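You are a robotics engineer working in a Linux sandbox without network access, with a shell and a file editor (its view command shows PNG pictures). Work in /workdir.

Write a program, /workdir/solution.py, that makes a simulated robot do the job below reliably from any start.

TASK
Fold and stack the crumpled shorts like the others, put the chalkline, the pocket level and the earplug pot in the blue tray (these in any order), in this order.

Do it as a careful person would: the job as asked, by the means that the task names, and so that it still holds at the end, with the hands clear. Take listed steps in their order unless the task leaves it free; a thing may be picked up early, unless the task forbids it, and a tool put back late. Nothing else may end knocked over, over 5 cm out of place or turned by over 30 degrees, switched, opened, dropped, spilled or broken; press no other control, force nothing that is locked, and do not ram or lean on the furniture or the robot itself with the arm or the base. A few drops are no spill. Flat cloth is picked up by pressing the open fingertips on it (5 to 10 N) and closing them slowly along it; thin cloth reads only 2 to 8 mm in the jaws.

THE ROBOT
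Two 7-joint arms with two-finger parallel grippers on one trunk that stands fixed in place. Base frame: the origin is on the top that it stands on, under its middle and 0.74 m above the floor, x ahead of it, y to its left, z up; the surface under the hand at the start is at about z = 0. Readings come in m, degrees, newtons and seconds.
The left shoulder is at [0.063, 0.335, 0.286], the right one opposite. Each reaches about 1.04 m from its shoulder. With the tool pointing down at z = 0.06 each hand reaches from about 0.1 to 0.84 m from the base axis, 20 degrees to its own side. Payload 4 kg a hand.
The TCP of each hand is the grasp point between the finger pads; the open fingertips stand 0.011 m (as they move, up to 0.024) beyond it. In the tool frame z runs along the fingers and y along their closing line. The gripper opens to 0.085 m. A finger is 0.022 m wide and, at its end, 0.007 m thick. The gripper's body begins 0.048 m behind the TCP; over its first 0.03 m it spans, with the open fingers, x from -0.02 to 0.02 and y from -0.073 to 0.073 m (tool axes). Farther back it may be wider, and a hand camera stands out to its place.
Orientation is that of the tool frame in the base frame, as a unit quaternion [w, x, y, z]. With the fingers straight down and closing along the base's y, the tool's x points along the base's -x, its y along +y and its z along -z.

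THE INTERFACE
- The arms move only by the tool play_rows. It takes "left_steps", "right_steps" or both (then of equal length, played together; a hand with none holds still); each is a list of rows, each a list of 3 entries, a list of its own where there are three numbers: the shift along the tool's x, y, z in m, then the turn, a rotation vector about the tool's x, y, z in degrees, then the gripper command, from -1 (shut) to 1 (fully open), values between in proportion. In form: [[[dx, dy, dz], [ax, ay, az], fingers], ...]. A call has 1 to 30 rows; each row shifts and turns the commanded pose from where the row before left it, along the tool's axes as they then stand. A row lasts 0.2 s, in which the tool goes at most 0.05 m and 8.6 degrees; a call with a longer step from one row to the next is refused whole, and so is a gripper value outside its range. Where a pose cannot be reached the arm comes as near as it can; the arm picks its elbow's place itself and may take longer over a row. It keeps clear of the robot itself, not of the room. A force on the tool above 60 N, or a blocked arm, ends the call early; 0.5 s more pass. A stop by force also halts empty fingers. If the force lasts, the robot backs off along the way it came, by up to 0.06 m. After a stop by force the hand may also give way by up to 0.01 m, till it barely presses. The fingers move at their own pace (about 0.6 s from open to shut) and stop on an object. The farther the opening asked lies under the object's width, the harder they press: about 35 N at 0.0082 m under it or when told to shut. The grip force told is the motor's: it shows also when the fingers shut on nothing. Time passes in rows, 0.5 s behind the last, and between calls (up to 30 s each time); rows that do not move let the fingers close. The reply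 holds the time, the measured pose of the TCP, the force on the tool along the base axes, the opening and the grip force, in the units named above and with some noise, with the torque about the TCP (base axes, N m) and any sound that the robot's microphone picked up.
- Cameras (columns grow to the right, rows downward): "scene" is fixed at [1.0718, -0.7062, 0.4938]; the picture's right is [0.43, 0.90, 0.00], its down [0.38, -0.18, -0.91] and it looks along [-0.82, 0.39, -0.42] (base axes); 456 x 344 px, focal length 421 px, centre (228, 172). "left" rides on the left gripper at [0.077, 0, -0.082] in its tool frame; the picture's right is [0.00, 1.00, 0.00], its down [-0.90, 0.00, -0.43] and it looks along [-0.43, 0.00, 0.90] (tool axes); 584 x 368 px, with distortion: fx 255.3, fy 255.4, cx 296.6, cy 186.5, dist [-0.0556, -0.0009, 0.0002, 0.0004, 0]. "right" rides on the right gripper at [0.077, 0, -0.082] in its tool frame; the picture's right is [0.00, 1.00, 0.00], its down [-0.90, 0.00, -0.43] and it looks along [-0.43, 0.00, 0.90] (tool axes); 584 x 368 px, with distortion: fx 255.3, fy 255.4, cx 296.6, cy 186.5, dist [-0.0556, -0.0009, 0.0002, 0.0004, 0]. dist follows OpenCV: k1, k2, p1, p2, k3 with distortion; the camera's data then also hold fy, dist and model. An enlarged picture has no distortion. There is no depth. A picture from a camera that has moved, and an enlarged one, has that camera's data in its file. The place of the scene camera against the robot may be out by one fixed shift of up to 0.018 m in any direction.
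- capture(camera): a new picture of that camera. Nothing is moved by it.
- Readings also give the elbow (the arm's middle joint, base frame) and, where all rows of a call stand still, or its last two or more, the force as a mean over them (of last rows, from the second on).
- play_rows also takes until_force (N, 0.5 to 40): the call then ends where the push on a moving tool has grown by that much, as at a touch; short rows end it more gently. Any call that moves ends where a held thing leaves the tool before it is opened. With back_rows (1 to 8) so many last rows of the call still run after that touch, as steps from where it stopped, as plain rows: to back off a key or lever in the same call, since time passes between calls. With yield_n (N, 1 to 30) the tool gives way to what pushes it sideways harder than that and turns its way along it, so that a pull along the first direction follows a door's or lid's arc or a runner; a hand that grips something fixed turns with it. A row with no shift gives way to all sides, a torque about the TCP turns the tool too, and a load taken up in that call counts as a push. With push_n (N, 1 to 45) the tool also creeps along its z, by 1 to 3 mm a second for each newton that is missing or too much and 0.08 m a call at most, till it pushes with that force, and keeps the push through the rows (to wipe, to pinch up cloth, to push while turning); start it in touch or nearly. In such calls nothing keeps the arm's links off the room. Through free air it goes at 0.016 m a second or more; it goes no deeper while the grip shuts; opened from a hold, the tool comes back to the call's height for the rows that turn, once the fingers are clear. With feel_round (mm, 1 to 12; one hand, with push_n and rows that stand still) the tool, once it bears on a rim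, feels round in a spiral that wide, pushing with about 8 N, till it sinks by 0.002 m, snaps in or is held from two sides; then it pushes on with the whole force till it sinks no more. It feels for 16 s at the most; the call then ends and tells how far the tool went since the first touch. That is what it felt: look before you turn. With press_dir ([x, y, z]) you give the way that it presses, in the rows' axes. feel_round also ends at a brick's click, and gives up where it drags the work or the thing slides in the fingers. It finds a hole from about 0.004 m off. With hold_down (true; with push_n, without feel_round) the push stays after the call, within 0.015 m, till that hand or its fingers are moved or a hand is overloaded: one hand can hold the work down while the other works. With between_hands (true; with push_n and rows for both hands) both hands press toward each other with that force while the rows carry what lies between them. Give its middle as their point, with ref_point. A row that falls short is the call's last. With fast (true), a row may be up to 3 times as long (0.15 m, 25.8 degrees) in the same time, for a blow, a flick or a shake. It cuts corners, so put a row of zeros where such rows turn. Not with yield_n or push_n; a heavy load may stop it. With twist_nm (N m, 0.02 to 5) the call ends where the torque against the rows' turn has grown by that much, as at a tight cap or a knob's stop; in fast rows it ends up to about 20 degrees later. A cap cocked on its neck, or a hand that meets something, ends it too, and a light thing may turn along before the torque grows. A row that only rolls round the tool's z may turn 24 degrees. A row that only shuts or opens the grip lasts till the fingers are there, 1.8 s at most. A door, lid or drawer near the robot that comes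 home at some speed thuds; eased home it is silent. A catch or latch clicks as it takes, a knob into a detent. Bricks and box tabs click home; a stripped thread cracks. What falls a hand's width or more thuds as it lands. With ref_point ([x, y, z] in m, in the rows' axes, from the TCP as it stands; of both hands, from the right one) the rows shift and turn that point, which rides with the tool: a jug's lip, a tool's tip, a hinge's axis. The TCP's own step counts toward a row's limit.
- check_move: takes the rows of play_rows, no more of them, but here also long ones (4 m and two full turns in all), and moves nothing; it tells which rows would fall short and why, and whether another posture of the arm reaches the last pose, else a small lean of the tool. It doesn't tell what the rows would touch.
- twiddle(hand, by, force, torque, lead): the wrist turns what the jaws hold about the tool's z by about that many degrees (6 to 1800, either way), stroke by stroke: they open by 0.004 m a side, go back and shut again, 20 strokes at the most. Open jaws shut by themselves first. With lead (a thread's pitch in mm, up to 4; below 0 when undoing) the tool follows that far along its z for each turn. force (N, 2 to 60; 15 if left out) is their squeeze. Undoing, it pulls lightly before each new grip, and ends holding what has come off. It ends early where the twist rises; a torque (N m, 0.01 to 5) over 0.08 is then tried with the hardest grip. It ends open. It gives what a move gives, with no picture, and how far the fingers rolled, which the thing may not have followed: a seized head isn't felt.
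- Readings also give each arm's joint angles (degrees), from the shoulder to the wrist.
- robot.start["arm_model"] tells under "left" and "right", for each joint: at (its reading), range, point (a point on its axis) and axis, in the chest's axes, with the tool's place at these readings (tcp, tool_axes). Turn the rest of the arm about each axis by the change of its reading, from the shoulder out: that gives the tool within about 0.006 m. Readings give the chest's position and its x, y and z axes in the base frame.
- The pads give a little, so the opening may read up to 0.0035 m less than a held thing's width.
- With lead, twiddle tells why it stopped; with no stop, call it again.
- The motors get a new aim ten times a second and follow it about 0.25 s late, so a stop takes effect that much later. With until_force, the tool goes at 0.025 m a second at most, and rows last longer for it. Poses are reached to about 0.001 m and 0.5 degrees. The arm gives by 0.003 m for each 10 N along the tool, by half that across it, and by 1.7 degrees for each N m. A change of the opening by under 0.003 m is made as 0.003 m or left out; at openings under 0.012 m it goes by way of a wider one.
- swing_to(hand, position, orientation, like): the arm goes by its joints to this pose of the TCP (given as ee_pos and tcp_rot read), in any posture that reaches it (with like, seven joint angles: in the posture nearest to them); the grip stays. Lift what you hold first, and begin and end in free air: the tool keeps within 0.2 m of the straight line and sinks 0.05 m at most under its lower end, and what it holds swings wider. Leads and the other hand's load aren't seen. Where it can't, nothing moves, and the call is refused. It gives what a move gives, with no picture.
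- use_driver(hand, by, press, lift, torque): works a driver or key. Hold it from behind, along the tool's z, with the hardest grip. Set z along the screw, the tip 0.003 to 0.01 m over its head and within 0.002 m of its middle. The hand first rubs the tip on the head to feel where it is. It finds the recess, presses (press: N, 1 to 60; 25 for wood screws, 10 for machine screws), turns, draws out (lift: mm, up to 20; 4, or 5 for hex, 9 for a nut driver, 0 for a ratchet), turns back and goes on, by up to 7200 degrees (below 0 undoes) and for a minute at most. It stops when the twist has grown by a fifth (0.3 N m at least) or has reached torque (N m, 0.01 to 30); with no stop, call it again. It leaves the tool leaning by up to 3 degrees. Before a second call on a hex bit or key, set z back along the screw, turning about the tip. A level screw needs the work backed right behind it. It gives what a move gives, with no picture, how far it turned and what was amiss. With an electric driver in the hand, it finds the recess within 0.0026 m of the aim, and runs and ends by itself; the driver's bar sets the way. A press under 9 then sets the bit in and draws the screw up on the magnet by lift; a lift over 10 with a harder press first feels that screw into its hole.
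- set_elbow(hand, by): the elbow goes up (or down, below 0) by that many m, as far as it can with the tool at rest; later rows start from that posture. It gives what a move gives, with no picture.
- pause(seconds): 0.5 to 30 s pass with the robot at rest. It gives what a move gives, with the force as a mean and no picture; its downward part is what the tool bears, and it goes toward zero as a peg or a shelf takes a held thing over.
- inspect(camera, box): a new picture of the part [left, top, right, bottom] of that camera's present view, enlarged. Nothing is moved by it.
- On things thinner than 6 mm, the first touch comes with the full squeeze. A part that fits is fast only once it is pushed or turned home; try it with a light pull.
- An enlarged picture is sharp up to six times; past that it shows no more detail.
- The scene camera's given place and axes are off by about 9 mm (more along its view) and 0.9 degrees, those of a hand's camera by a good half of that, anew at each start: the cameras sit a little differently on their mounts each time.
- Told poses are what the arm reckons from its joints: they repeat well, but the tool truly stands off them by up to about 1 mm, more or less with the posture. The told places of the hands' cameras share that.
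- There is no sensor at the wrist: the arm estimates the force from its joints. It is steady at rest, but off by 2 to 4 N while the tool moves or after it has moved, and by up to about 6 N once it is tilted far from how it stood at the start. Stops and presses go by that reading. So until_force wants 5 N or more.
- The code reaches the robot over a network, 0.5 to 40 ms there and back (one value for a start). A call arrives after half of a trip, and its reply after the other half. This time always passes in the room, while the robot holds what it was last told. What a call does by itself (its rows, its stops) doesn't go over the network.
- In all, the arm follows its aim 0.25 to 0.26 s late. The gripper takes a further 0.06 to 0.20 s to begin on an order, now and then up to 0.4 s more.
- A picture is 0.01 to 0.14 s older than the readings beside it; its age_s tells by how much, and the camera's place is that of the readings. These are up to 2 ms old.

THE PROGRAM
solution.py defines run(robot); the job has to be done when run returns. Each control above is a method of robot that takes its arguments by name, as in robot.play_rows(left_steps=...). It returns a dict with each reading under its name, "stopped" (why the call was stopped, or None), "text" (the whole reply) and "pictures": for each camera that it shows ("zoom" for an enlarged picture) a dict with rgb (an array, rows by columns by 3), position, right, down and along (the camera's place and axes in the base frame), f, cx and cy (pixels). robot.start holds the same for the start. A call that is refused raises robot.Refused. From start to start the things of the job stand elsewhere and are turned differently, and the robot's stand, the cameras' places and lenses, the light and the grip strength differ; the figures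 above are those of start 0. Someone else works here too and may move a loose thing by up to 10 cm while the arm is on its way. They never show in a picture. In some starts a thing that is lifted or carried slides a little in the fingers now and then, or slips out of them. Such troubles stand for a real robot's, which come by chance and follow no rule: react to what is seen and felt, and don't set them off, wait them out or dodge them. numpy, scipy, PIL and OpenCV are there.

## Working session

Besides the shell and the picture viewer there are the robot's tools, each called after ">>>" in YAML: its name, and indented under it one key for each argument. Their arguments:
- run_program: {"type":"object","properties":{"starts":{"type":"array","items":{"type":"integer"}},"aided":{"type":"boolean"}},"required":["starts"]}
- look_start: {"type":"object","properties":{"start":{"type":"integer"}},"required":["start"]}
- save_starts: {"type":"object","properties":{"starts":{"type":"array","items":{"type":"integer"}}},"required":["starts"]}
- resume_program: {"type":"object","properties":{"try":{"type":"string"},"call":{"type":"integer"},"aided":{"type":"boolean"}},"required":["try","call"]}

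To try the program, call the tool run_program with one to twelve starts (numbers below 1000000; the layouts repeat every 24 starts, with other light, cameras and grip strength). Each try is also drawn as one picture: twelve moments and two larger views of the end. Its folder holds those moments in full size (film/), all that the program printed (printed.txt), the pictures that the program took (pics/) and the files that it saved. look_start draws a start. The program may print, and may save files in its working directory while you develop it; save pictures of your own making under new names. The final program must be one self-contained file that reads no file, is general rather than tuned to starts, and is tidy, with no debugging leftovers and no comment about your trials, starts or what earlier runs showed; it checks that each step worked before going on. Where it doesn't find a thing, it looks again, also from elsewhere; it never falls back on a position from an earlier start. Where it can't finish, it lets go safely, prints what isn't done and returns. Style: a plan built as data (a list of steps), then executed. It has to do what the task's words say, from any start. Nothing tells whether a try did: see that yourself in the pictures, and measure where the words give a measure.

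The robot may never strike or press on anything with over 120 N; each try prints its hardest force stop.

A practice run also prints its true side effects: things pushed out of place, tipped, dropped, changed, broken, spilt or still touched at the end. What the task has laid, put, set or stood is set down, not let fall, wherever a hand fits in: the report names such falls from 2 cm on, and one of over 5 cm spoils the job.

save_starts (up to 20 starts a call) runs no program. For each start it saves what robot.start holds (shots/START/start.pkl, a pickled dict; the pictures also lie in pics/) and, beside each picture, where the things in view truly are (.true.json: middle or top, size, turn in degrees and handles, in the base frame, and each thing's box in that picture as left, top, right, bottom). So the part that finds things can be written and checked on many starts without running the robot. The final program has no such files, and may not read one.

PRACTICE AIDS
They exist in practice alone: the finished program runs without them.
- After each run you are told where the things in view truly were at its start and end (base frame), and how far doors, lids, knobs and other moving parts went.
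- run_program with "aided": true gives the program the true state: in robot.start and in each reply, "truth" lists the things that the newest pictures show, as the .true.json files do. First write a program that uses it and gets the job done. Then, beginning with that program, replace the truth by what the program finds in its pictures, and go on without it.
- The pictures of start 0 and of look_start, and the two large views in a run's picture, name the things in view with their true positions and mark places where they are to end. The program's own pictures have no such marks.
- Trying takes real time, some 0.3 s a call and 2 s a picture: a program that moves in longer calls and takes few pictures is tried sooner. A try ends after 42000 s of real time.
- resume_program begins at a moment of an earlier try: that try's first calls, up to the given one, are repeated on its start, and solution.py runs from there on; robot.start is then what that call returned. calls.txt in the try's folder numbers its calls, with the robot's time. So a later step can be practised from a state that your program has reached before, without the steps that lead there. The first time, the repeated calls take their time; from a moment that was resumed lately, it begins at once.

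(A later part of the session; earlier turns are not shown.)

```bash
cd /workdir && cat src/f_job.py src/i_plan.py src/d_cloth.py
```

```text
# ---------------------------------------------------------------- the job's state, and looking

# Views that calibrate a hand's camera: distance from the middle of its side of the table, yaw, slant.
SURVEY = [(0.45, 70, 5), (0.60, 0, 20), (0.45, -70, 5), (0.36, 0, -18), (0.66, 0, 8)]
SIDE_MIDDLE = {'left': np.array([0.5, 0.17, 0.0]), 'right': np.array([0.5, -0.52, 0.0])}
ASIDE = {'left': ([0.42, 0.52, 0.30], 0), 'right': ([0.42, -0.58, 0.30], 0)}


class Job:
    """What has been seen so far, and the looking that keeps it up to date."""

    def __init__(self, robot):
        self.arms = Arms(robot)
        self.pile = self.tray = self.edge = None
        self.shorts_at = None           # the middle of the shorts
        self.lane = None                # y of the line along which they are spread
        self.held_last = None           # where the corner by which they last hung was let go
        self.waist = None               # the ends of the waistband, once it lies free
        self.waist_corner = None        # the waist's outer corner once they are folded lengthwise
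        self.hangs = 0
        self.on_pile = False
        self.items = {}

    def step_aside(self, hand):
        arms, pose = self.arms, reach_to(hand, *ASIDE[hand])
        if dist(arms.pose(hand).tcp, pose.tcp) > 0.03:
            try:
                arms.swing(hand, pose)
            except arms.robot.Refused:          # from close by the trunk, the hand first has to come out ahead
                tip = arms.tip(hand)
                arms.move({hand: arms.route(hand, [([0.42, tip[1], max(tip[2], 0.3)], arms.yaw[hand])])})
                arms.swing(hand, pose)

    def shapes(self, picture, z, centre, reach):
        """The pieces of cloth round a place, apart from the pile, the largest first."""
        view = Map(picture, z, np.asarray(centre) - reach, np.asarray(centre) + reach)
        cloth = view.cloth() & ~view.inside(self.pile.outline, 0.008)
        return [Shape(view, patch) for patch in view.patches(cloth, 0.002)]

    def see_shorts(self, height=0.6, back=0.02):
        """The shorts from above; where they are not wholly in view, it looks again from elsewhere."""
        self.step_aside('left')
        place = self.shorts_at
        for _ in range(3):
            beyond_reach = max(dist(place, SHOULDER['right'][:2]) + height - back - 1.2, 0)
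            over = place - [back, 0] - beyond_reach * heading(outward('right', place))
            tilt = 12 - np.degrees(np.arctan2(back + beyond_reach, height))
            picture = self.arms.look('right', over, height, tilts=(tilt, tilt - 10, tilt + 10))
            shapes = [s for s in self.shapes(picture, 0.006, place, 0.5) if s.area > 0.02]
            if shapes:
                self.shorts_at = shapes[0].middle
                if len(shapes[0].cut) < 30:
                    return shapes[0]
                place = mix(self.shorts_at, shapes[0].cut.mean(0), 0.2)
            height = min(height + 0.1, 0.64)
        raise Unfolded('the shorts are not wholly in view')

    def close_up(self, hand, picture, points, z):
        """A finer map of the part of the hand's present view, which the picture shows, that holds the points."""
        zoom = self.arms.enlarged(hand, picture, np.c_[points, np.full(len(points), z)])
        return Map(zoom, z, points.min(0), points.max(0), 0.001)

    def see_seams(self, shorts):
        """A finer map of the shorts, while the camera still stands over them."""
        return self.close_up('right', shorts.view.picture, shorts.outline, shorts.view.z)

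    def see_corner(self, hand, corner):
        """The corner once more, from where the hand hovers over it; None if it is not there."""
        shapes = self.shapes(self.arms.picture(hand), 0.005, corner.tip, 0.14)
        found = (shape.outermost(corner, 0.022) or shape.corner_near(corner.tip, 0.025) for shape in shapes)
        return next(filter(None, found), None)

    def see_pile(self):
        """The pile from above. Where other cloth touches it, the rest of its outline tells that it has stayed."""
        middle = self.pile.outline.mean(0)
        for shift, height in ((0.0, 0.45), (-0.05, 0.55)):
            picture = self.arms.look('left', middle + [shift, -0.03], height)
            piles = find_piles(picture)
            if piles:
                self.pile = min(piles, key=lambda p: dist(p.corner, self.pile.corner))
                return picture
            view = Map(picture, PILE_EDGE, middle - 0.3, middle + 0.3)
            inner, outer = (view.sample(view.cloth(), mix(middle, self.pile.outline, size)) for size in (0.95, 1.05))
            if np.mean(inner - outer > 0.5) > 0.7:
                return picture
        raise Trouble('the pile is not seen')


def find_piles(picture):
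    view = Map(picture, PILE_EDGE, [0.1, -0.6], [0.9, 0.8])
    piles = [as_pile(Shape(view, patch)) for patch in view.patches(view.cloth(), 0.04)]
    return [pile for pile in piles if pile]


def find_things(picture):
    view = Map(picture, 0.026, [0.03, -0.5], [0.6, 0.6])
    found = {kind: kind.find(view) for kind in KINDS}
    return {kind: item for kind, item in found.items() if item}


def survey(job):
    """Calibrates both cameras and finds the pile, the shorts, the table's edge and room to spread the shorts."""
    arms, pictures = job.arms, {hand: [] for hand in HANDS}
    for hand in HANDS:
        for distance, yaw, slant in SURVEY:
            tilt = Rot.from_euler('y', -slant, degrees=True).as_matrix()
            axes = tilt @ tool_axes(yaw, heading(yaw) * CAMERA_TILT)
            arms.swing(hand, Pose(SIDE_MIDDLE[hand] + distance * tilt[:, 2] - axes @ CAMERA, axes, yaw))
            pictures[hand].append(arms.picture(hand))
        arms.mount[hand] = fit_mount(pictures[hand])
        for picture in pictures[hand]:
            picture.eye, picture.axes = picture.placed(arms.mount[hand])
        job.step_aside(hand)
    piles = [pile for picture in pictures['left'][::-1] + pictures['right'][::-1] for pile in find_piles(picture)]
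    if not piles:
        raise Trouble('no pile of folded shorts is seen')
    job.pile = piles[0]
    job.edge = table_edge(Map(job.see_pile(), 0.0, job.pile.corner - 0.2, job.pile.corner + 0.25))
    shapes = [s for picture in pictures['right'] for s in job.shapes(picture, 0.03, SIDE_MIDDLE['right'][:2], 0.5)]
    if not shapes:
        raise Trouble('no crumpled shorts are seen')
    job.shorts_at = max(shapes, key=lambda s: s.area).middle
    job.items = find_things(arms.look('left', job.pile.corner - [0.38, -0.05], 0.5))
    job.lane = job.pile.corner[1] - WAIST / 2 - FLARE - 0.052
    for x, y in (item.outline.T for item in job.items.values()):
        job.lane = min(job.lane, float(np.min(y - np.interp(x - job.edge + 0.49, *HALF_WIDTHS) - 0.015)))


# ---------------------------------------------------------------- the plan

Step = namedtuple('Step', 'name action arguments', defaults=((),))
FOLDING = [
    Step('undo folds that went wrong', undo_folds),
    Step('free the waistband of the crumpled shorts', free_waistband),
    Step('spread the shorts', spread),
    Step('lay waist corner on waist corner', join_waist_corners),
    Step('lay hem on hem', join_hems),
    Step('fold the shorts across, onto the pile', stack),
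    Step('see that they lie like the others', check_stack),
]
PLAN = [
    Step('look over the table', survey),
    *FOLDING,
    *[Step(f'put the {kind.name} in the blue tray', stow, (kind,)) for kind in KINDS],
    Step('see that all three lie in the tray', check_tray),
    Step('take the hands clear', stand_clear),
]
TRIES = 3                       # of one step in a row
FRESH_STARTS = 5                # of the folding as a whole


def lower_load(job):
    """Lowers a held thing where it is, and trails lifted cloth onto the table."""
    arms = job.arms
    holding = [hand for hand in HANDS if arms.readings[hand + '_grip_force'] > 5 and arms.width(hand) > 0.0008]
    heights = {hand: arms.tip(hand)[2] for hand in holding}
    if any(arms.width(hand) > 0.02 for hand in holding):
        arms.move({hand: [arms.shifted(hand, [0, 0, -heights[hand]])] for hand in holding}, 0.025, until_force=6)
    elif any(height > 0.04 for height in heights.values()):
        trail_down(job, holding)


def let_go(job):
    """Sets down whatever is held, opens the hands and raises them."""
    arms = job.arms
    with suppress(Trouble, arms.robot.Refused):
        lower_load(job)
    for hand in HANDS:
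        if arms.opening[hand] < WIDE_OPEN or arms.tip(hand)[2] < 0.12:
            with suppress(Trouble, arms.robot.Refused):
                arms.fingers([hand], float(np.clip(arms.width(hand) + 0.012, 0.035, WIDE_OPEN)), rows=3)
                arms.withdraw([hand])
            with suppress(Trouble, arms.robot.Refused):
                arms.fingers([hand], WIDE_OPEN)


def run(robot):
    job = Job(robot)
    index = tries = fresh_starts = 0
    while index < len(PLAN):
        step = PLAN[index]
        try:
            step.action(job, *step.arguments)
            index, tries = index + 1, 0
        except (Trouble, robot.Refused) as trouble:
            let_go(job)
            tries += 1
            given_up = isinstance(trouble, Unfolded) or tries == TRIES
            if given_up and step in FOLDING and fresh_starts < FRESH_STARTS:
                index, tries, fresh_starts = PLAN.index(FOLDING[0]), 0, fresh_starts + 1
            elif given_up:
                print(f'Stopped: {trouble}. Not done: ' + '; '.join(s.name for s in PLAN[index:]) + '.')
                return


# ---------------------------------------------------------------- what the pictures show

Corner = namedtuple('Corner', 'tip inward angle index')
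Pile = namedtuple('Pile', 'corner away outline')    # where its two folds meet; the way from waist to fold
Item = namedtuple('Item', 'centre way outline')
SEAM, SHADOW = 0.06, 0.25                           # a seam darkens the cloth by something between these


class Shape:
    """A piece of cloth as one picture shows it."""

    def __init__(self, view, patch):
        self.view, self.outline = view, view.outline(patch)
        self.area = patch.sum() * view.step ** 2
        self.middle = (self.outline.min(0) + self.outline.max(0)) / 2
        self.radius = float(np.linalg.norm(self.outline - self.middle, axis=1).max())
        self.cut = view.cut_off(patch)

    def corners(self, arm=14, widest=140):
        """The convex corners; arm is the number of outline points to either side that make one."""
        def towards(far, near):
            way = np.roll(self.outline, -far, 0) - np.roll(self.outline, -near, 0)
            return np.degrees(np.arctan2(way[:, 1], way[:, 0]))

        blunt = (towards(-arm, 0) - towards(arm, 0)) % 360
        angle = (towards(-arm, -2) - towards(arm, 2)) % 360
        inward = towards(arm, 2) + angle / 2
        sharpest = (blunt == ndi.minimum_filter1d(blunt, 2 * arm + 1, mode='wrap')) & (blunt < widest)
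        return [Corner(self.outline[i], heading(inward[i]), angle[i], i) for i in np.flatnonzero(sharpest)]

    def corner_near(self, point, within):
        near = [c for c in self.corners() if dist(c.tip, point) < within]
        return min(near, key=lambda c: dist(c.tip, point) + c.angle * 4e-4, default=None)

    def outermost(self, corner, within):
        """The corner with its tip where this outline reaches farthest out; None if that is not so near."""
        near = self.outline[np.linalg.norm(self.outline - corner.tip, axis=1) < within + 0.006]
        if not len(near):
            return None
        depth = near @ corner.inward
        tip = near[depth < depth.min() + 0.001].mean(0)
        return corner._replace(tip=tip) if dist(tip, corner.tip) < within else None

    def between(self, first, second):
        """The outline counterclockwise from one corner to another."""
        return np.roll(self.outline, -first.index, 0)[:(second.index - first.index) % len(self.outline) + 1]

    def band_ends(self, sharp):
        """The corners that the waistband's seam runs from, and those that it runs to, going counterclockwise."""
        runs = [(corner, np.roll(self.outline, -corner.index, 0)) for corner in self.corners(10)]
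        return [[corner for corner, run in runs if 1.3 * SEAM < seam_along(sharp, run[part]) < SHADOW]
                for part in (slice(40), slice(-40, None))]

    def free_band(self, sharp):
        """The two corners of the waistband, if all of it lies free and straight."""
        found = []
        for first in self.corners():
            for second in self.corners():
                edge, span = self.between(first, second), dist(first.tip, second.tip)
                if WAIST - 0.04 < span < WAIST + 0.025 and len(edge) * 0.002 < 1.13 * span:
                    found.append((seam_along(sharp, edge), first, second))
        seam, first, second = max(found, key=lambda f: f[0], default=(0, None, None))
        if seam < SEAM:
            return None
        way = azimuth(second.tip - first.tip)
        ends = first._replace(inward=heading(way + 48)), second._replace(inward=heading(way + 132))
        return [self.outermost(corner, 0.05) or corner for corner in ends]

    def waist(self, sharp):
        """The likely corners of the waistband, the left one first, or None; sharp is a finer map."""
        loose = [ends for ends in product(*self.band_ends(sharp)) if 0.24 < dist(ends[0].tip, ends[1].tip) < WAIST]
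        ends = self.free_band(sharp) or min(loose, key=lambda e: len(self.between(*e)), default=None)
        return ends and sorted(ends, key=lambda corner: -corner.tip[1])


def seam_along(view, edge):
    """How plainly the waistband's dark seam runs alongside a stretch of an outline."""
    edge = ndi.gaussian_filter1d(edge, 4, axis=0, mode='nearest')
    along = edge[12:] - edge[:-12]
    inward = along[:, ::-1] * [-1, 1] / np.linalg.norm(along, axis=1, keepdims=True)
    depths = np.arange(BAND - 0.016, BAND + 0.03, 0.001)
    light = view.sample(view.light, edge[6:-6, None] + inward[:, None] * depths[:, None])
    light = ndi.uniform_filter1d(light, 13, axis=0)
    return float(np.median((np.minimum(light[:, :-8], light[:, 8:]) - light[:, 4:-4]).max(1)))


def as_pile(shape):
    """The shape as a pile of folded shorts, or None if it lacks the two straight, square folds."""
    for corner in shape.corners(40, 105):
        if corner.inward @ heading(135) > 0.9:
            run = np.roll(shape.outline, -corner.index, 0)
            cross, centre = run[8:115], run[-115:-8]
            (p, across), (q, away) = fit_line(cross, [0, 1]), fit_line(centre, [1, 0])
            bent = np.abs(np.r_[(cross - p) @ left_of(across), (centre - q) @ left_of(away)])
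            if np.percentile(bent, 85) < 0.004 and abs(across @ away) < 0.1:
                meeting = q + away * ((p - q) @ left_of(across)) / (away @ left_of(across))
                return Pile(meeting, unit(away - left_of(across)), shape.outline)
    return None


def table_edge(view):
    """How far ahead the table ends."""
    top = ndi.binary_opening(view.wood() | view.cloth(), np.ones((15, 15)))
    ends = [np.flatnonzero(column)[-1] for column in top.T if column.any()]
    return float(view.low[0] + np.median(ends) * view.step)


class Kind(namedtuple('Kind', 'name length width height')):
    """One of the small things, with its size as it lies."""

    def colours(self, view):
        """Masks of where this thing's colours are. The pot has one for a lid in shade and one for a lit lid."""
        if self.name == 'chalkline':
            return [(view.red > 0.5) & (view.blue > -0.12)]
        if self.name == 'pocket level':
            return [(view.blue < -0.42) & (view.red < 0.2)]
        lids = (ndi.binary_opening(view.white(dim), iterations=round(0.002 / view.step)) for dim in (-0.45, -0.1))
        return [ndi.binary_closing(view.orange() | lid, iterations=round(0.006 / view.step)) for lid in lids]

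    def find(self, view):
        """The patch of this thing's colours that is most nearly of its size, or None."""
        found, least_area = [], 0.4 * self.length * self.width
        for patch in (patch for mask in self.colours(view) for patch in view.patches(mask & view.seen, least_area)):
            outline = view.outline(patch)
            centre, sides, turn = cv2.minAreaRect((outline * 1000).astype('f4'))
            misfit = abs(np.log(max(sides) / 1000 / self.length)) + abs(np.log(min(sides) / 1000 / self.width))
            lit = self is not POT or (view.orange() | (view.bright > 0))[patch].mean() > 0.4
            if misfit < 0.75 and lit and len(view.cut_off(patch)) < 12:
                found.append((misfit, Item(np.array(centre) / 1000, self.way(view, patch), outline)))
        return min(found, key=lambda f: f[0], default=(0, None))[1]

    def way(self, view, patch):
        """The direction in which the thing lies; None for a pot that stands."""
        if self.length > self.width:
            return np.linalg.eigh(np.cov(view.xy[patch].T))[1][:, 1]
        body = view.orange() & patch
        if body.sum() < 0.5 * patch.sum():
            return None
        return heading(cv2.minAreaRect((view.xy[body] * 1000).astype('f4'))[2])


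CHALKLINE = Kind('chalkline', 0.082, 0.050, 0.028)
LEVEL = Kind('pocket level', 0.090, 0.032, 0.020)
POT = Kind('earplug pot', 0.042, 0.042, 0.040)
KINDS = (CHALKLINE, LEVEL, POT)
TRAY_RIM, TRAY_FLOOR, TRAY_WALL = 0.049, 0.013, 0.005


class Tray(namedtuple('Tray', 'centre way half')):
    """The tray; half holds half its inner length and width."""

    @classmethod
    def find(cls, view):
        blue = ndi.binary_opening(view.seen & (view.blue > 0.42) & (view.red < -0.24))
        for patch in view.patches(ndi.binary_dilation(blue, iterations=12), 0.025):
            centre, sides, turn = cv2.minAreaRect((view.xy[blue & patch] * 1000).astype('f4'))
            half = np.array(sorted(sides, reverse=True)) / 2000 - TRAY_WALL
            if len(view.cut_off(blue & patch)) < 20:
                return cls(np.array(centre) / 1000, heading(turn + 90 * (sides[1] > sides[0])), half)
        return None

    def point(self, along, across):
        return self.centre + self.way * along + left_of(self.way) * across

    def walls(self, out=0.0):
        ends = [self.point(*((self.half + out) * signs)) for signs in ((1, 1), (-1, 1), (-1, -1), (1, -1), (1, 1))]
        return np.concatenate([np.linspace(a, b, 40) for a, b in zip(ends, ends[1:])])

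    def holds(self, item):
        return bool(box_distances(item.outline, self.centre, self.way, *self.half).max() < TRAY_WALL + 0.002)
```

```bash
cd /workdir && cat src/h_things.py src/e_arms.py
```

```text
# ---------------------------------------------------------------- the small things

Transfer = namedtuple('Transfer', 'hand pitch pick_yaw goal place_yaw')
SPARE = 0.008                   # between each open finger and the thing
FINGER_DEPTH = 0.012            # room that a finger takes behind its pad


def look_at_things(job, place, height):
    """A picture from above a place near the robot, by whichever hand gets there."""
    for hand in sorted(HANDS, key=lambda h: dist(SHOULDER[h][:2], place) + 0.1 * (h == 'right')):
        job.step_aside(HANDS[hand == 'left'])
        try:
            return job.arms.look(hand, place, height)
        except Trouble:
            continue
    raise Trouble(f'no camera gets over {np.round(place, 2)}')


def see_item(job, kind):
    """The thing from straight above. It is sought where it was last seen, then all round."""
    behind_pile = job.pile.corner - [0.42, -0.05]
    places = [job.items[kind].centre] * (kind in job.items) + [behind_pile + [0, y] for y in (0, -0.25, 0.25)]
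    for place in places:
        for height in (0.42, 0.32, 0.32):
            found = find_things(look_at_things(job, place, height))
            job.items.update(found)
            if kind not in found:
                break
            if dist(found[kind].centre, place) < 0.02:
                return found[kind]
            place = found[kind].centre
    raise Trouble(f'the {kind.name} is not seen')


def see_tray(job):
    """The tray from straight above, and the things that this picture shows."""
    place = job.tray.centre if job.tray else job.pile.corner - [0.41, -0.18]
    for height in (0.42, 0.5, 0.42, 0.5):
        picture = look_at_things(job, place, height)
        tray = Tray.find(Map(picture, TRAY_RIM, place - 0.4, place + 0.4))
        if tray and dist(tray.centre, place) < 0.03:
            found = find_things(picture)
            job.tray = tray
            job.items.update(found)
            return found
        place = tray.centre if tray else place + [0.03, -0.12]
    raise Trouble('the tray is not seen')


def finger_room(obstacles, centre, way, kind):
    return box_distances(obstacles, centre, way, 0.012, kind.width / 2 + SPARE + FINGER_DEPTH).min()


def workable(hand, place, yaw, pitch):
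    """Whether the hand can go down to a place and up again at this yaw and pitch, its wrist clear of the trunk."""
    poses = [pose_at(at(place, z), yaw, heading(yaw) * pitch) for z in (0.01, 0.13)]
    behind = [poses[0].tcp + poses[0].axes @ point for point in ([0, 0, -0.06], CAMERA, [0, 0, -WRIST])]
    posts = [np.zeros(2), *(shoulder[:2] for shoulder in SHOULDER.values())]
    return all(reaches(hand, pose) for pose in poses) and all(dist(p[:2], q) > 0.115 for p in behind for q in posts)


def tray_places(tray, kind, others):
    """Scored places and directions in the tray: with room for the thing and the fingers, and leaving the most."""
    obstacles = np.concatenate([tray.walls(), *others])
    spots = np.array([tray.point(along, across) for along in np.arange(-0.07, 0.071, 0.004)
                      for across in np.arange(-0.048, 0.049, 0.004)])
    free = np.linalg.norm(spots[:, None] - obstacles, axis=2).min(1)
    places = []
    for way in (heading(azimuth(tray.way) + turn) for turn in range(0, 180, 30 if kind is POT else 90)):
        for spot in spots[free > kind.width / 2 + 0.001]:
            box = spot, way, kind.length / 2, kind.width / 2
            room = min(finger_room(obstacles, spot, way, kind) + 0.006, box_distances(obstacles, *box).min())
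            left = np.minimum(free, box_distances(spots, *box)).max()
            places.append((200 * min(room, 0.007) + 10 * (room if kind is KINDS[-1] else left), spot, way))
    return sorted(places, key=lambda p: -p[0])[:200:2]


def plan_transfers(job, kind, item):
    """Ways to take a thing to a free place in the tray, the best first. The thing keeps its tilt."""
    others = [other.outline for k, other in job.items.items() if k is not kind]
    around = np.concatenate([job.tray.walls(TRAY_WALL), *others])
    if item.way is None:
        ways = [heading(a) for a in range(0, 180, 30)]
    else:
        ways = [item.way] if kind.length > kind.width else [item.way, left_of(item.way)]
    takes = [(200 * min(finger_room(around, item.centre, way, kind), 0.006), item.centre, way) for way in ways]
    places = tray_places(job.tray, kind, others)
    plans = []
    for hand in HANDS:
        for pitch in (0, 10, -10, 18, -18, 26, -26):
            picks, drops = ([(score, spot, yaw) for score, spot, way in choices
                             for yaw in yaws_across(hand, spot, azimuth(way) + 90) if workable(hand, spot, yaw, pitch)]
                            for choices in (takes, places))
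            options = [(room + score - abs(pitch) / 100 - abs(place_yaw - yaw) / 2000,
                        Transfer(hand, pitch, yaw, goal, place_yaw))
                       for room, _, yaw in picks for score, goal, place_yaw in drops]
            plans += sorted(options, key=lambda o: -o[0])[:1]
    return [plan for _, plan in sorted(plans, key=lambda p: -p[0])]


def grasp_pose(plan, place, yaw, z, opening):
    return reach_to(plan.hand, at(place, z), yaw, heading(yaw) * plan.pitch, opening=opening)


def still_there(kind, item, picture):
    """Whether a near, slanting view shows the thing in its place, or at least its colours all over that place."""
    view = Map(picture, 0.006 + 0.8 * kind.height, item.centre - 0.12, item.centre + 0.12, 0.0015)
    seen = kind.find(view)
    if seen:
        return dist(seen.centre, item.centre) < 0.016
    return kind.colours(view)[0][view.inside(item.outline)].mean() > 0.7


def pick(job, kind, item, plan):
    """Goes down round the thing till the fingertips touch what it lies on, grips it lightly and lifts it."""
    arms, hand, opening = job.arms, plan.hand, kind.width + 2 * SPARE
    arms.move({hand: [grasp_pose(plan, item.centre, plan.pick_yaw, 0.085, WIDE_OPEN)]})
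    if not still_there(kind, item, arms.picture(hand)):
        raise Trouble(f'the {kind.name} has been moved')
    arms.fingers([hand], opening)
    arms.move({hand: [grasp_pose(plan, item.centre, plan.pick_yaw, 0.06, opening)]})
    arms.move({hand: [grasp_pose(plan, item.centre, plan.pick_yaw, 0.0, opening)]}, 0.025, until_force=6)
    if arms.tip(hand)[2] > 0.019:
        raise Trouble(f'a finger came down on something beside or on the {kind.name}')
    arms.move({hand: [arms.shifted(hand, [0, 0, 0.003 + fingertip(kind.width) - fingertip(opening)])]})
    for opening in np.arange(kind.width - 0.0035, kind.width - 0.016, -0.0035):
        arms.fingers([hand], opening)
        if arms.readings[hand + '_grip_force'] > 12:
            break
    else:
        raise Trouble(f'the {kind.name} is not between the fingers')
    if kind is not POT:                     # the pot is of thin plastic; the others bear a firmer grip
        arms.fingers([hand], opening - 0.0035)
    arms.move({hand: [arms.shifted(hand, [0, 0, 0.11])]}, 0.12)


def lower_at(job, kind, plan, place, yaw):
    """Carries the thing over a place and lowers it till it rests. True if it then is as low as it should be."""
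    arms, hand = job.arms, plan.hand
    start, start_yaw = arms.tip(hand), arms.yaw[hand]
    way = [(mix(start[:2], place, share), float(mix(start_yaw, yaw, share))) for share in np.linspace(0, 1, 9)[1:]]
    arms.move({hand: [grasp_pose(plan, *stop, start[2], kind.width) for stop in way]}, 0.15)
    if arms.readings[hand + '_grip_force'] < 5:
        raise Trouble(f'the {kind.name} has slipped out')
    arms.move({hand: [grasp_pose(plan, place, yaw, 0.08, kind.width)]}, 0.12)
    arms.move({hand: [grasp_pose(plan, place, yaw, 0.0, kind.width)]}, 0.025, until_force=6)
    return arms.tip(hand)[2] < TRAY_FLOOR + 0.022


def set_down(job, kind, item, plan):
    """Sets the thing down in the tray; if something is in the way there, back where it was."""
    arms, hand = job.arms, plan.hand
    if not lower_at(job, kind, plan, plan.goal, plan.place_yaw):
        arms.move({hand: [arms.shifted(hand, [0, 0, 0.125 - arms.tip(hand)[2]])]}, 0.12)
        lower_at(job, kind, plan, item.centre, plan.pick_yaw)
    arms.fingers([hand], min(arms.width(hand) + 0.012, WIDE_OPEN))
    arms.move({hand: [arms.shifted(hand, [0, 0, 0.09])]}, 0.12)
    arms.withdraw([hand])


def stow(job, kind):
    """Puts a thing in the tray and sees that it lies there."""
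    for _ in range(3):
        item = see_tray(job).get(kind)
        if not (item and job.tray.holds(item)):
            item = see_item(job, kind)
        if job.tray.holds(item):
            return
        for plan in plan_transfers(job, kind, item):
            job.step_aside(HANDS[plan.hand == 'left'])
            try:
                job.arms.swing(plan.hand, grasp_pose(plan, item.centre, plan.pick_yaw, 0.13, WIDE_OPEN))
            except job.arms.robot.Refused:
                continue
            pick(job, kind, item, plan)
            set_down(job, kind, item, plan)
            break
        else:
            raise Trouble(f'no hand can take the {kind.name} to the tray')
    raise Trouble(f'the {kind.name} does not stay in the tray')


def check_tray(job):
    """Looks at the tray once more, and fetches whatever is not in it."""
    found = see_tray(job)
    for kind in KINDS:
        if kind not in found or not job.tray.holds(found[kind]):
            stow(job, kind)


def stand_clear(job):
    for hand in HANDS:
        job.step_aside(hand)


# ---------------------------------------------------------------- the arms

Pose = namedtuple('Pose', 'tcp axes yaw')           # yaw: the direction in which the camera stands out
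UPPER_ARM, FOREARM, WRIST = 0.421, 0.314, 0.31


def tool_axes(yaw, lean=(0, 0)):
    """The tool's axes with the fingers down, then leaned so that they point toward +x and +y by these angles."""
    tilt = Rot.from_rotvec([lean[1], -lean[0], 0], degrees=True)
    return (tilt * Rot.from_euler('z', yaw, degrees=True)).as_matrix() @ np.diag([1.0, -1.0, -1.0])


def fingertip(opening):
    """How far the fingertips stand beyond the TCP."""
    return float(np.interp(opening, [0.025, 0.04, 0.06, 0.085], [0.024, 0.0228, 0.019, 0.011]))


def outward(hand, point):
    return azimuth(np.asarray(point[:2]) - SHOULDER[hand][:2])


def reaches(hand, pose):
    wrist = pose.tcp - WRIST * pose.axes[:, 2] - SHOULDER[hand]
    span = np.linalg.norm(wrist)
    if not 0.285 < span < 0.712:
        return False
    along = (UPPER_ARM ** 2 - FOREARM ** 2 + span ** 2) / (2 * span)
    up = unit([0, 0, 1] - wrist * wrist[2] / span ** 2)
    elbow = along * wrist / span + np.sqrt(UPPER_ARM ** 2 - along ** 2) * up
    return unit(wrist - elbow) @ pose.axes[:, 2] > np.cos(np.radians(104))


def pose_at(tip, yaw, lean=(0, 0), opening=0.0, back=0.0):
    """The pose with the fingertips at tip, or so far back from it along the fingers."""
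    axes = tool_axes(yaw, lean)
    return Pose(np.asarray(tip, float) - (fingertip(opening) + back) * axes[:, 2], axes, yaw)


def reach_to(hand, tip, yaw, lean=(0, 0), way=None, opening=0.0, back=0.0):
    """Like pose_at, but leaned further (along way, else outward) only as far as it must be."""
    way = heading(outward(hand, tip)) if way is None else way
    for more in sorted(range(-60, 100), key=abs):
        pose = pose_at(tip, yaw, lean + way * more, opening, back)
        if reaches(hand, pose):
            return pose
    raise Trouble(f'the {hand} hand cannot reach {np.round(tip, 2)}')


def free_pose(hand, tip, yaw):
    """Like reach_to, but an arm that crosses close in front of the trunk keeps its wrist out ahead."""
    crossing = np.clip(-10 * np.sign(SHOULDER[hand][1]) * tip[1], 0, 1)
    return reach_to(hand, tip, yaw, np.array([crossing * np.interp(tip[0], [0.1, 0.28], [-32, 0]), 0]))


def lowest_at(pose, opening, height):
    """The pose raised or lowered till the lowest edge of the fingers, so far open, is at a height."""
    lowest = pose.tcp[2] - np.abs(pose.axes[2]) @ [0.011, opening / 2 + 0.007, fingertip(opening)]
    return pose._replace(tcp=pose.tcp + [0, 0, height - lowest])


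def yaws_across(hand, point, closing):
    """The yaws within the wrist's range at which the fingers close along the direction closing."""
    out = outward(hand, point)
    return [out + turn for turn in (wrap(closing + side - out) for side in (90, -90)) if abs(turn) < 155]


class Arms:
    def __init__(self, robot):
        self.robot, self.readings = robot, robot.start
        self.opening = dict.fromkeys(HANDS, WIDE_OPEN)
        self.yaw = dict.fromkeys(HANDS, 0.0)
        self.mount = {hand: np.zeros(6) for hand in HANDS}

    def call(self, control, **arguments):
        reply = getattr(self.robot, control)(**arguments)
        if 'left_ee_pos' in reply:
            self.readings = reply
        return reply

    def pose(self, hand):
        w, x, y, z = self.readings[hand + '_tcp_rot']
        return Pose(np.array(self.readings[hand + '_ee_pos'], float), Rot.from_quat([x, y, z, w]).as_matrix(),
                    self.yaw[hand])

    def tip(self, hand):
        pose = self.pose(hand)
        return pose.tcp + fingertip(self.width(hand)) * pose.axes[:, 2]

    def width(self, hand):
        return self.readings[hand + '_width']

    def row(self, hand, shift=(0.0, 0.0, 0.0), turn=(0.0, 0.0, 0.0)):
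        return [list(map(float, shift)), list(map(float, turn)), 2 * float(self.opening[hand]) / WIDE_OPEN - 1]

    def play(self, rows, **options):
        """Plays the rows of each hand. True if they ended at a touch that was asked for."""
        for first in range(0, len(next(iter(rows.values()))), 30):
            steps = {hand + '_steps': rows[hand][first:first + 30] for hand in rows}
            stopped = self.call('play_rows', **steps, **options)['stopped']
            if stopped and 'until_force' in options and 'force' in stopped:
                return True
            if stopped:
                raise Trouble(stopped)
        return False

    def move(self, paths, speed=0.22, **options):
        """Takes each hand through its list of poses, all hands in step. True if it ended at a touch."""
        paths = {hand: [self.pose(hand), *poses] for hand, poses in paths.items()}
        places = {hand: np.array([p.tcp for p in poses]) for hand, poses in paths.items()}
        turns = {hand: Rot.from_matrix([p.axes for p in poses]) for hand, poses in paths.items()}
        needs = [np.linalg.norm(np.diff(p, axis=0), axis=1) / (0.2 * speed) for p in places.values()]
        needs += [np.degrees((r[:-1].inv() * r[1:]).magnitude()) / 8.2 for r in turns.values()]
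        knots = np.r_[0, np.cumsum(np.max(needs, 0) + 1e-4)]
        times = np.linspace(0, knots[-1], int(np.ceil(knots[-1])) + 1)
        rows = {}
        for hand in paths:
            place = np.stack([np.interp(times, knots, c) for c in places[hand].T], 1)
            turn = Slerp(knots, turns[hand])(times)
            back = turn[:-1].inv()
            steps = zip(back.apply(np.diff(place, axis=0)), (back * turn[1:]).as_rotvec(degrees=True))
            rows[hand] = [self.row(hand, *step) for step in steps]
            self.yaw[hand] = paths[hand][-1].yaw
        touched = self.play(rows, **options)
        for hand in paths:
            if not touched and dist(self.pose(hand).tcp, places[hand][-1]) > 0.025:
                raise Trouble(f'the {hand} arm fell short')
        return touched

    def route(self, hand, stops):
        """Poses that take the fingertips from where they are through the stops, each a (point, yaw)."""
        stops = [(self.tip(hand), self.yaw[hand]), *stops]
        return [free_pose(hand, mix(a, b, share), float(mix(yaw_a, yaw_b, share)))
                for (a, yaw_a), (b, yaw_b) in zip(stops, stops[1:]) for share in (0.25, 0.5, 0.75, 1)]

    def shifted(self, hand, by):
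        pose = self.pose(hand)
        return pose._replace(tcp=pose.tcp + by)

    def fingers(self, hands, opening, rows=2):
        self.opening.update(dict.fromkeys(hands, opening))
        self.play({hand: [self.row(hand)] * rows for hand in hands})

    def withdraw(self, hands, height=HOVER):
        """Draws empty hands back along their fingers and up to a height, and opens them."""
        paths = {}
        for hand in hands:
            back = self.shifted(hand, [0, 0, 0.03] - 0.04 * self.pose(hand).axes[:, 2])
            tip = back.tcp + 0.024 * back.axes[:, 2]
            paths[hand] = [back, free_pose(hand, at(tip, max(height, tip[2])), back.yaw)]
        self.move(paths)
        self.fingers(hands, WIDE_OPEN)

    def swing(self, hand, pose):
        """Goes through free air to a pose, with the elbow up and the joints well within their ranges."""
        side = 1 if hand == 'right' else -1
        out = outward(hand, pose.tcp - WRIST * pose.axes[:, 2])
        x, y, z, w = Rot.from_matrix(pose.axes).as_quat().tolist()
        like = [side * out, 30, 0, 80, 0, 70, side * float(np.clip(wrap(pose.yaw - out), -170, 170))]
        reply = self.call('swing_to', hand=hand, position=pose.tcp.tolist(), orientation=[w, x, y, z], like=like)
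        self.yaw[hand] = pose.yaw
        if reply['stopped']:
            raise Trouble(reply['stopped'])

    def picture(self, hand):
        return Picture(self.call('capture', camera=hand)['pictures'][hand], self.mount[hand])

    def enlarged(self, hand, picture, points):
        """The part of the hand's present view, which the picture shows, that holds the points."""
        pixels, size = np.stack(picture.pixels(points), 1), picture.rgb.shape[1::-1]
        box = np.r_[np.maximum(pixels.min(0) - 6, 0), np.minimum(pixels.max(0) + 6, size)].astype(int).tolist()
        return Picture(self.call('inspect', camera=hand, box=box)['pictures']['zoom'], self.mount[hand])

    def look(self, hand, place, height, yaws=(0, 40, -40, 80, -80, 130, -130), tilts=(10, 0, 22)):
        """A picture from above a place; tilt is the angle by which the camera looks back toward its hand."""
        for yaw in yaws:
            for tilt in tilts:
                axes = tool_axes(yaw, heading(yaw) * (CAMERA_TILT - tilt))
                pose = Pose(at(place, height) - axes @ CAMERA, axes, yaw)
                if reaches(hand, pose) and abs(wrap(yaw - outward(hand, place))) < 150:
                    try:
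                        self.swing(hand, pose)
                    except self.robot.Refused:
                        continue
                    return self.picture(hand)
        raise Trouble(f'the {hand} camera cannot get over {np.round(place, 2)}')
```

```bash
cd /workdir && cat src/a_geometry.py src/b_camera.py src/c_map.py
```

```text
"""Folds the crumpled shorts onto the pile, then puts three small things in the blue tray.

Lengths are in m and angles in degrees, in the base frame: x ahead, y to the left, z up from the table.
"""
from collections import namedtuple
from contextlib import suppress
from itertools import product

import cv2
import numpy as np
from scipy import ndimage as ndi
from scipy.spatial.transform import Rotation as Rot, Slerp

HANDS = ('left', 'right')
SHOULDER = {'left': np.array([0.063, 0.335, 0.286]), 'right': np.array([0.063, -0.335, 0.286])}
CAMERA = np.array([0.077, 0.0, -0.082])     # a hand's camera, in the tool's axes
CAMERA_TILT = 25.5
WIDE_OPEN = 0.085
HOVER = 0.2                                 # height of the fingertips for a last look, and for swings

# The shorts, laid flat.
WAIST = 0.37
BAND = 0.04                                 # from the waist's edge to the waistband's seam
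LENGTH = 0.46
HEM = 0.255                                 # width of a leg
FLARE = 0.10                                # how much farther out a hem's corner lies than the waist's
SIDE = float(np.hypot(LENGTH, FLARE))
HALF_WIDTHS = [0.04, 0.11, 0.21, 0.31], [0.185, 0.225, 0.26, 0.29]     # at these distances from the waist's edge
CROSS_FOLD = 0.268                          # from the waist's edge

PILE_TOP = 0.032
PILE_EDGE = 0.026                           # height of the outline that the pile shows from above


class Trouble(Exception):
    """A step did not work; it may be tried again."""


class Unfolded(Trouble):
    """The shorts do not lie as the earlier steps should have left them."""


# ---------------------------------------------------------------- geometry

def unit(v):
    v = np.asarray(v, float)
    return v / (np.linalg.norm(v) + 1e-12)


def dist(a, b):
    return float(np.linalg.norm(np.asarray(a, float) - b))


def azimuth(v):
    return float(np.degrees(np.arctan2(v[1], v[0])))


def heading(angle):
    return np.array([np.cos(np.radians(angle)), np.sin(np.radians(angle))])


def left_of(v):
    return np.array([-v[1], v[0]])


def wrap(angle, span=360):
    return (angle + span / 2) % span - span / 2


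def at(xy, z):
    return np.array([xy[0], xy[1], z], float)


def mix(a, b, share):
    return np.asarray(a, float) * (1 - share) + np.asarray(b, float) * share


def fit_line(points, way):
    """A point on the line through most of the points, and its direction, turned to run with way."""
    line = cv2.fitLine(np.asarray(points, 'f4') * 1000, cv2.DIST_HUBER, 1.5, 0.01, 0.001).ravel().astype(float)
    return line[2:] / 1000, line[:2] * np.sign(line[:2] @ way)


def box_distances(points, centre, way, half_length, half_width):
    """The distances of points from a rectangle that lies along way; below zero inside it."""
    local = np.abs((points - centre) @ np.array([way, left_of(way)]).T) - [half_length, half_width]
    return np.linalg.norm(np.maximum(local, 0), axis=1) + np.minimum(local.max(1), 0)


# ---------------------------------------------------------------- pictures

# Corners of one open finger, in the tool's axes.
FINGER = np.array([(x * side, y, z) for side in (1, -1) for x, y, z in
                   [(0.012, 0.041, 0.012), (0.012, 0.051, 0.012), (0.014, 0.062, -0.02), (0.021, 0.075, -0.04),
                    (0.021, 0.030, -0.045), (0.021, 0.075, -0.065), (0.021, 0.020, -0.065)]])


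class Picture:
    """A picture with its camera's place; mount is the correction of that place."""

    def __init__(self, data, mount=np.zeros(6)):
        self.rgb = np.ascontiguousarray(data['rgb'])
        self.K = np.array([[data['f'], 0, data['cx']], [0, data.get('fy', data['f']), data['cy']], [0, 0, 1.0]])
        self.lens = np.array(data.get('dist', np.zeros(5)), float)
        self.told = (np.array(data['position'], float),
                     np.array([data['right'], data['down'], data['along']], float).T)
        self.eye, self.axes = self.placed(mount)
        self.logs = np.log(cv2.GaussianBlur(self.rgb.astype('f4'), (0, 0), 0.9) + 2)
        self.wood = self.table_colour()

    def placed(self, mount):
        eye, axes = self.told
        return eye + axes @ mount[3:], axes @ Rot.from_rotvec(mount[:3]).as_matrix()

    def pixels(self, points):
        """Columns and rows of base-frame points; far outside the picture for those behind the camera."""
        p = (np.asarray(points, float) - self.eye) @ self.axes
        u, v = (p[..., i] / np.maximum(p[..., 2], 1e-3) for i in (0, 1))
        r2 = u * u + v * v
        k1, k2, p1, p2 = self.lens[:4]
        s = 1 + k1 * r2 + k2 * r2 * r2
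        col = (u * s + 2 * p1 * u * v + p2 * (r2 + 2 * u * u)) * self.K[0, 0] + self.K[0, 2]
        row = (v * s + 2 * p2 * u * v + p1 * (r2 + 2 * v * v)) * self.K[1, 1] + self.K[1, 2]
        return np.where(r2 > 3, -999, col), np.where(r2 > 3, -999, row)

    def table_colour(self):
        """The colour of the wood, to which other colours are referred."""
        red, green, blue = np.moveaxis(self.logs, -1, 0)
        warm = (red - blue > 0.2) & (red - green < 0.5) & (green - blue < 0.8) & (self.rgb.max(-1) < 250)
        warm &= green >= np.percentile(green[warm], 50) if warm.any() else False
        return np.median(self.logs[warm], 0) if warm.any() else self.logs.mean((0, 1))

    def unhidden(self):
        """1 where the hand's own open fingers don't hide the view."""
        mask = np.ones(self.rgb.shape[:2], 'u1')
        eye, axes = self.told
        tool = axes @ Rot.from_euler('zx', (-90, CAMERA_TILT), degrees=True).as_matrix()
        for side in (1, -1):
            p = ((FINGER * [1, side, 1] - CAMERA) @ tool.T + eye - self.eye) @ self.axes
            hull = cv2.convexHull((p / p[:, 2:] @ self.K.T)[:, :2].astype('i4'))
            cv2.fillConvexPoly(mask, hull, 0)
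        return cv2.erode(mask, np.ones((9, 9), 'u1'), borderValue=0)

    def rays(self, pixels):
        """Unit rays through pixels, in the camera's own axes."""
        uv = cv2.undistortPoints(np.asarray(pixels, float).reshape(-1, 1, 2), self.K, self.lens)[:, 0]
        rays = np.c_[uv, np.ones(len(uv))]
        return rays / np.linalg.norm(rays, axis=1, keepdims=True)


def fit_mount(pictures):
    """How a hand camera sits off its told place (turn, shift), from features seen in several of its pictures."""
    sift = cv2.SIFT_create(1500, contrastThreshold=0.02)
    features = []
    for picture in pictures:
        grey = cv2.cvtColor(picture.rgb, cv2.COLOR_RGB2GRAY)
        keys, marks = sift.detectAndCompute(cv2.createCLAHE(2.0, (4, 4)).apply(grey), None)
        features.append((np.array([k.pt for k in keys]), marks))
    pairs = []
    for i, (where_i, marks_i) in enumerate(features):
        for j, (where_j, marks_j) in enumerate(features[:i]):
            found = [(a.queryIdx, a.trainIdx) for a, b in cv2.BFMatcher().knnMatch(marks_i, marks_j, k=2)
                     if a.distance < 0.78 * b.distance and dist(where_i[a.queryIdx], where_j[a.trainIdx]) > 4]
            if len(found) > 4 and dist(pictures[i].eye, pictures[j].eye) > 0.08:
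                a, b = np.array(found).T
                pairs.append((i, j, pictures[i].rays(where_i[a]), pictures[j].rays(where_j[b])))

    def misses(mount):
        places = [picture.placed(mount) for picture in pictures]
        out = []
        for i, j, rays_i, rays_j in pairs:
            base = unit(places[j][0] - places[i][0])
            a, b = rays_i @ places[i][1].T, rays_j @ places[j][1].T
            across_a, across_b = np.cross(base, a), np.cross(base, b)
            spread = np.sqrt((across_a ** 2).sum(1) + (across_b ** 2).sum(1) + 1e-4)
            out.append((across_a * b).sum(1) / spread * pictures[i].K[0, 0])
        return np.concatenate(out)

    mount = np.zeros(6)
    usual = np.array([0.008] * 3 + [0.005] * 3)
    for scale in np.geomspace(4, 0.4, 25) if pairs else []:
        now = misses(mount)
        slopes = np.stack([(misses(mount + 0.01 * step) - now) / 0.01 for step in np.diag(usual)], 1)
        weights = 1 / (scale * (1 + (now / scale) ** 2)) ** 2
        weighted = slopes.T * weights
        mount -= usual * np.linalg.solve(weighted @ slopes + np.eye(6), weighted @ now + mount / usual)
    return mount


class Map:
    """A picture laid on the level plane at height z; rows run along x and columns along y."""

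    def __init__(self, picture, z, low, high, step=0.002):
        self.picture, self.low, self.step, self.z = picture, np.asarray(low, float), step, z
        x, y = np.meshgrid(*(np.arange(a, b, step) for a, b in zip(low, high)), indexing='ij')
        self.xy = np.stack([x, y], -1)
        col, row = (a.astype('f4') for a in picture.pixels(np.stack([x, y, np.full_like(x, z)], -1)))
        self.seen = cv2.remap(picture.unhidden(), col, row, cv2.INTER_NEAREST) > 0
        logs = np.log(cv2.remap(picture.rgb, col, row, cv2.INTER_LINEAR) + 2.0)
        self.light = logs.mean(-1)
        logs = cv2.remap(picture.logs - picture.wood, col, row, cv2.INTER_LINEAR)
        self.red, self.blue, self.bright = logs[..., 0] - logs[..., 1], logs[..., 2] - logs[..., 1], logs[..., 1]

    def sample(self, layer, points):
        cells = (np.asarray(points, float) - self.low) / self.step
        return ndi.map_coordinates(layer.astype('f4'), np.moveaxis(cells, -1, 0), order=1)

    def inside(self, polygon, margin=0.0):
        cells = np.round((np.asarray(polygon) - self.low) / self.step)[:, ::-1].astype('i4')
        mask = cv2.fillPoly(np.zeros(self.seen.shape, 'u1'), [cells], 1)
        return cv2.distanceTransform(1 - mask, cv2.DIST_L2, 5) * self.step <= margin

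    def wood(self):
        return self.seen & (np.abs(self.red) < 0.085) & (np.abs(self.blue) < 0.16) & (self.bright > -0.9)

    def cloth(self):
        blue = ndi.gaussian_filter(self.blue, 0.005 / self.step)        # evens out the sheen on folds
        return self.seen & (self.red < -0.085) & (self.red + blue < -0.01) & (blue < 0.17)

    def orange(self):
        return (self.red > 0.24) & (self.blue < -0.22)

    def white(self, dimmest):
        return (np.abs(self.red + 0.1) < 0.1) & (np.abs(self.blue - 0.22) < 0.13) & (self.bright > dimmest)

    def cut_off(self, patch):
        """Points, one for each millimetre or so, where a patch borders on what is not seen."""
        return self.xy[ndi.binary_dilation(patch, iterations=2) & ~self.seen]

    def patches(self, mask, least_area):
        """The connected patches of a mask, filled, the largest first."""
        labels, _ = ndi.label(ndi.binary_opening(mask, iterations=2))
        areas = np.bincount(labels.ravel())[1:] * self.step ** 2
        return [ndi.binary_fill_holes(labels == 1 + i) for i in np.argsort(-areas) if areas[i] >= least_area]

    def outline(self, patch):
        """Points 2 mm apart round a patch, counterclockwise."""
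        cells = max(cv2.findContours(patch.astype('u1'), cv2.RETR_EXTERNAL, cv2.CHAIN_APPROX_NONE)[0], key=len)
        points = ndi.gaussian_filter1d(self.low + cells[:, 0, ::-1] * self.step, 1.0, axis=0, mode='wrap')
        if cv2.contourArea(points.astype('f4'), True) < 0:
            points = points[::-1]
        loop = np.vstack([points, points[:1]])
        run = np.r_[0, np.cumsum(np.linalg.norm(np.diff(loop, axis=0), axis=1))]
        return np.stack([np.interp(np.arange(0, run[-1], 0.002), run, c) for c in loop.T], 1)
```

```bash
cd /workdir && rm -rf src_034 && cp -r src src_034 && cat src/*.py | cmp - solution.py && echo same && python3 - <<'E'
import ast,re
src=open('/workdir/solution.py').read()
t=ast.parse(src)
names=set()
for n in ast.walk(t):
    if isinstance(n,(ast.FunctionDef,ast.ClassDef)): names.add(n.name)
for n in t.body:
    if isinstance(n,ast.Assign):
        for x in ast.walk(n.targets[0]):
            if isinstance(x,ast.Name): names.add(x.id)
    if isinstance(n,(ast.Import,ast.ImportFrom)):
        for a in n.names: names.add(a.asname or a.name)
print([n for n in names if len(re.findall(r'\b'+n+r'\b',src))<2])
E
```

```text
same
[]
```

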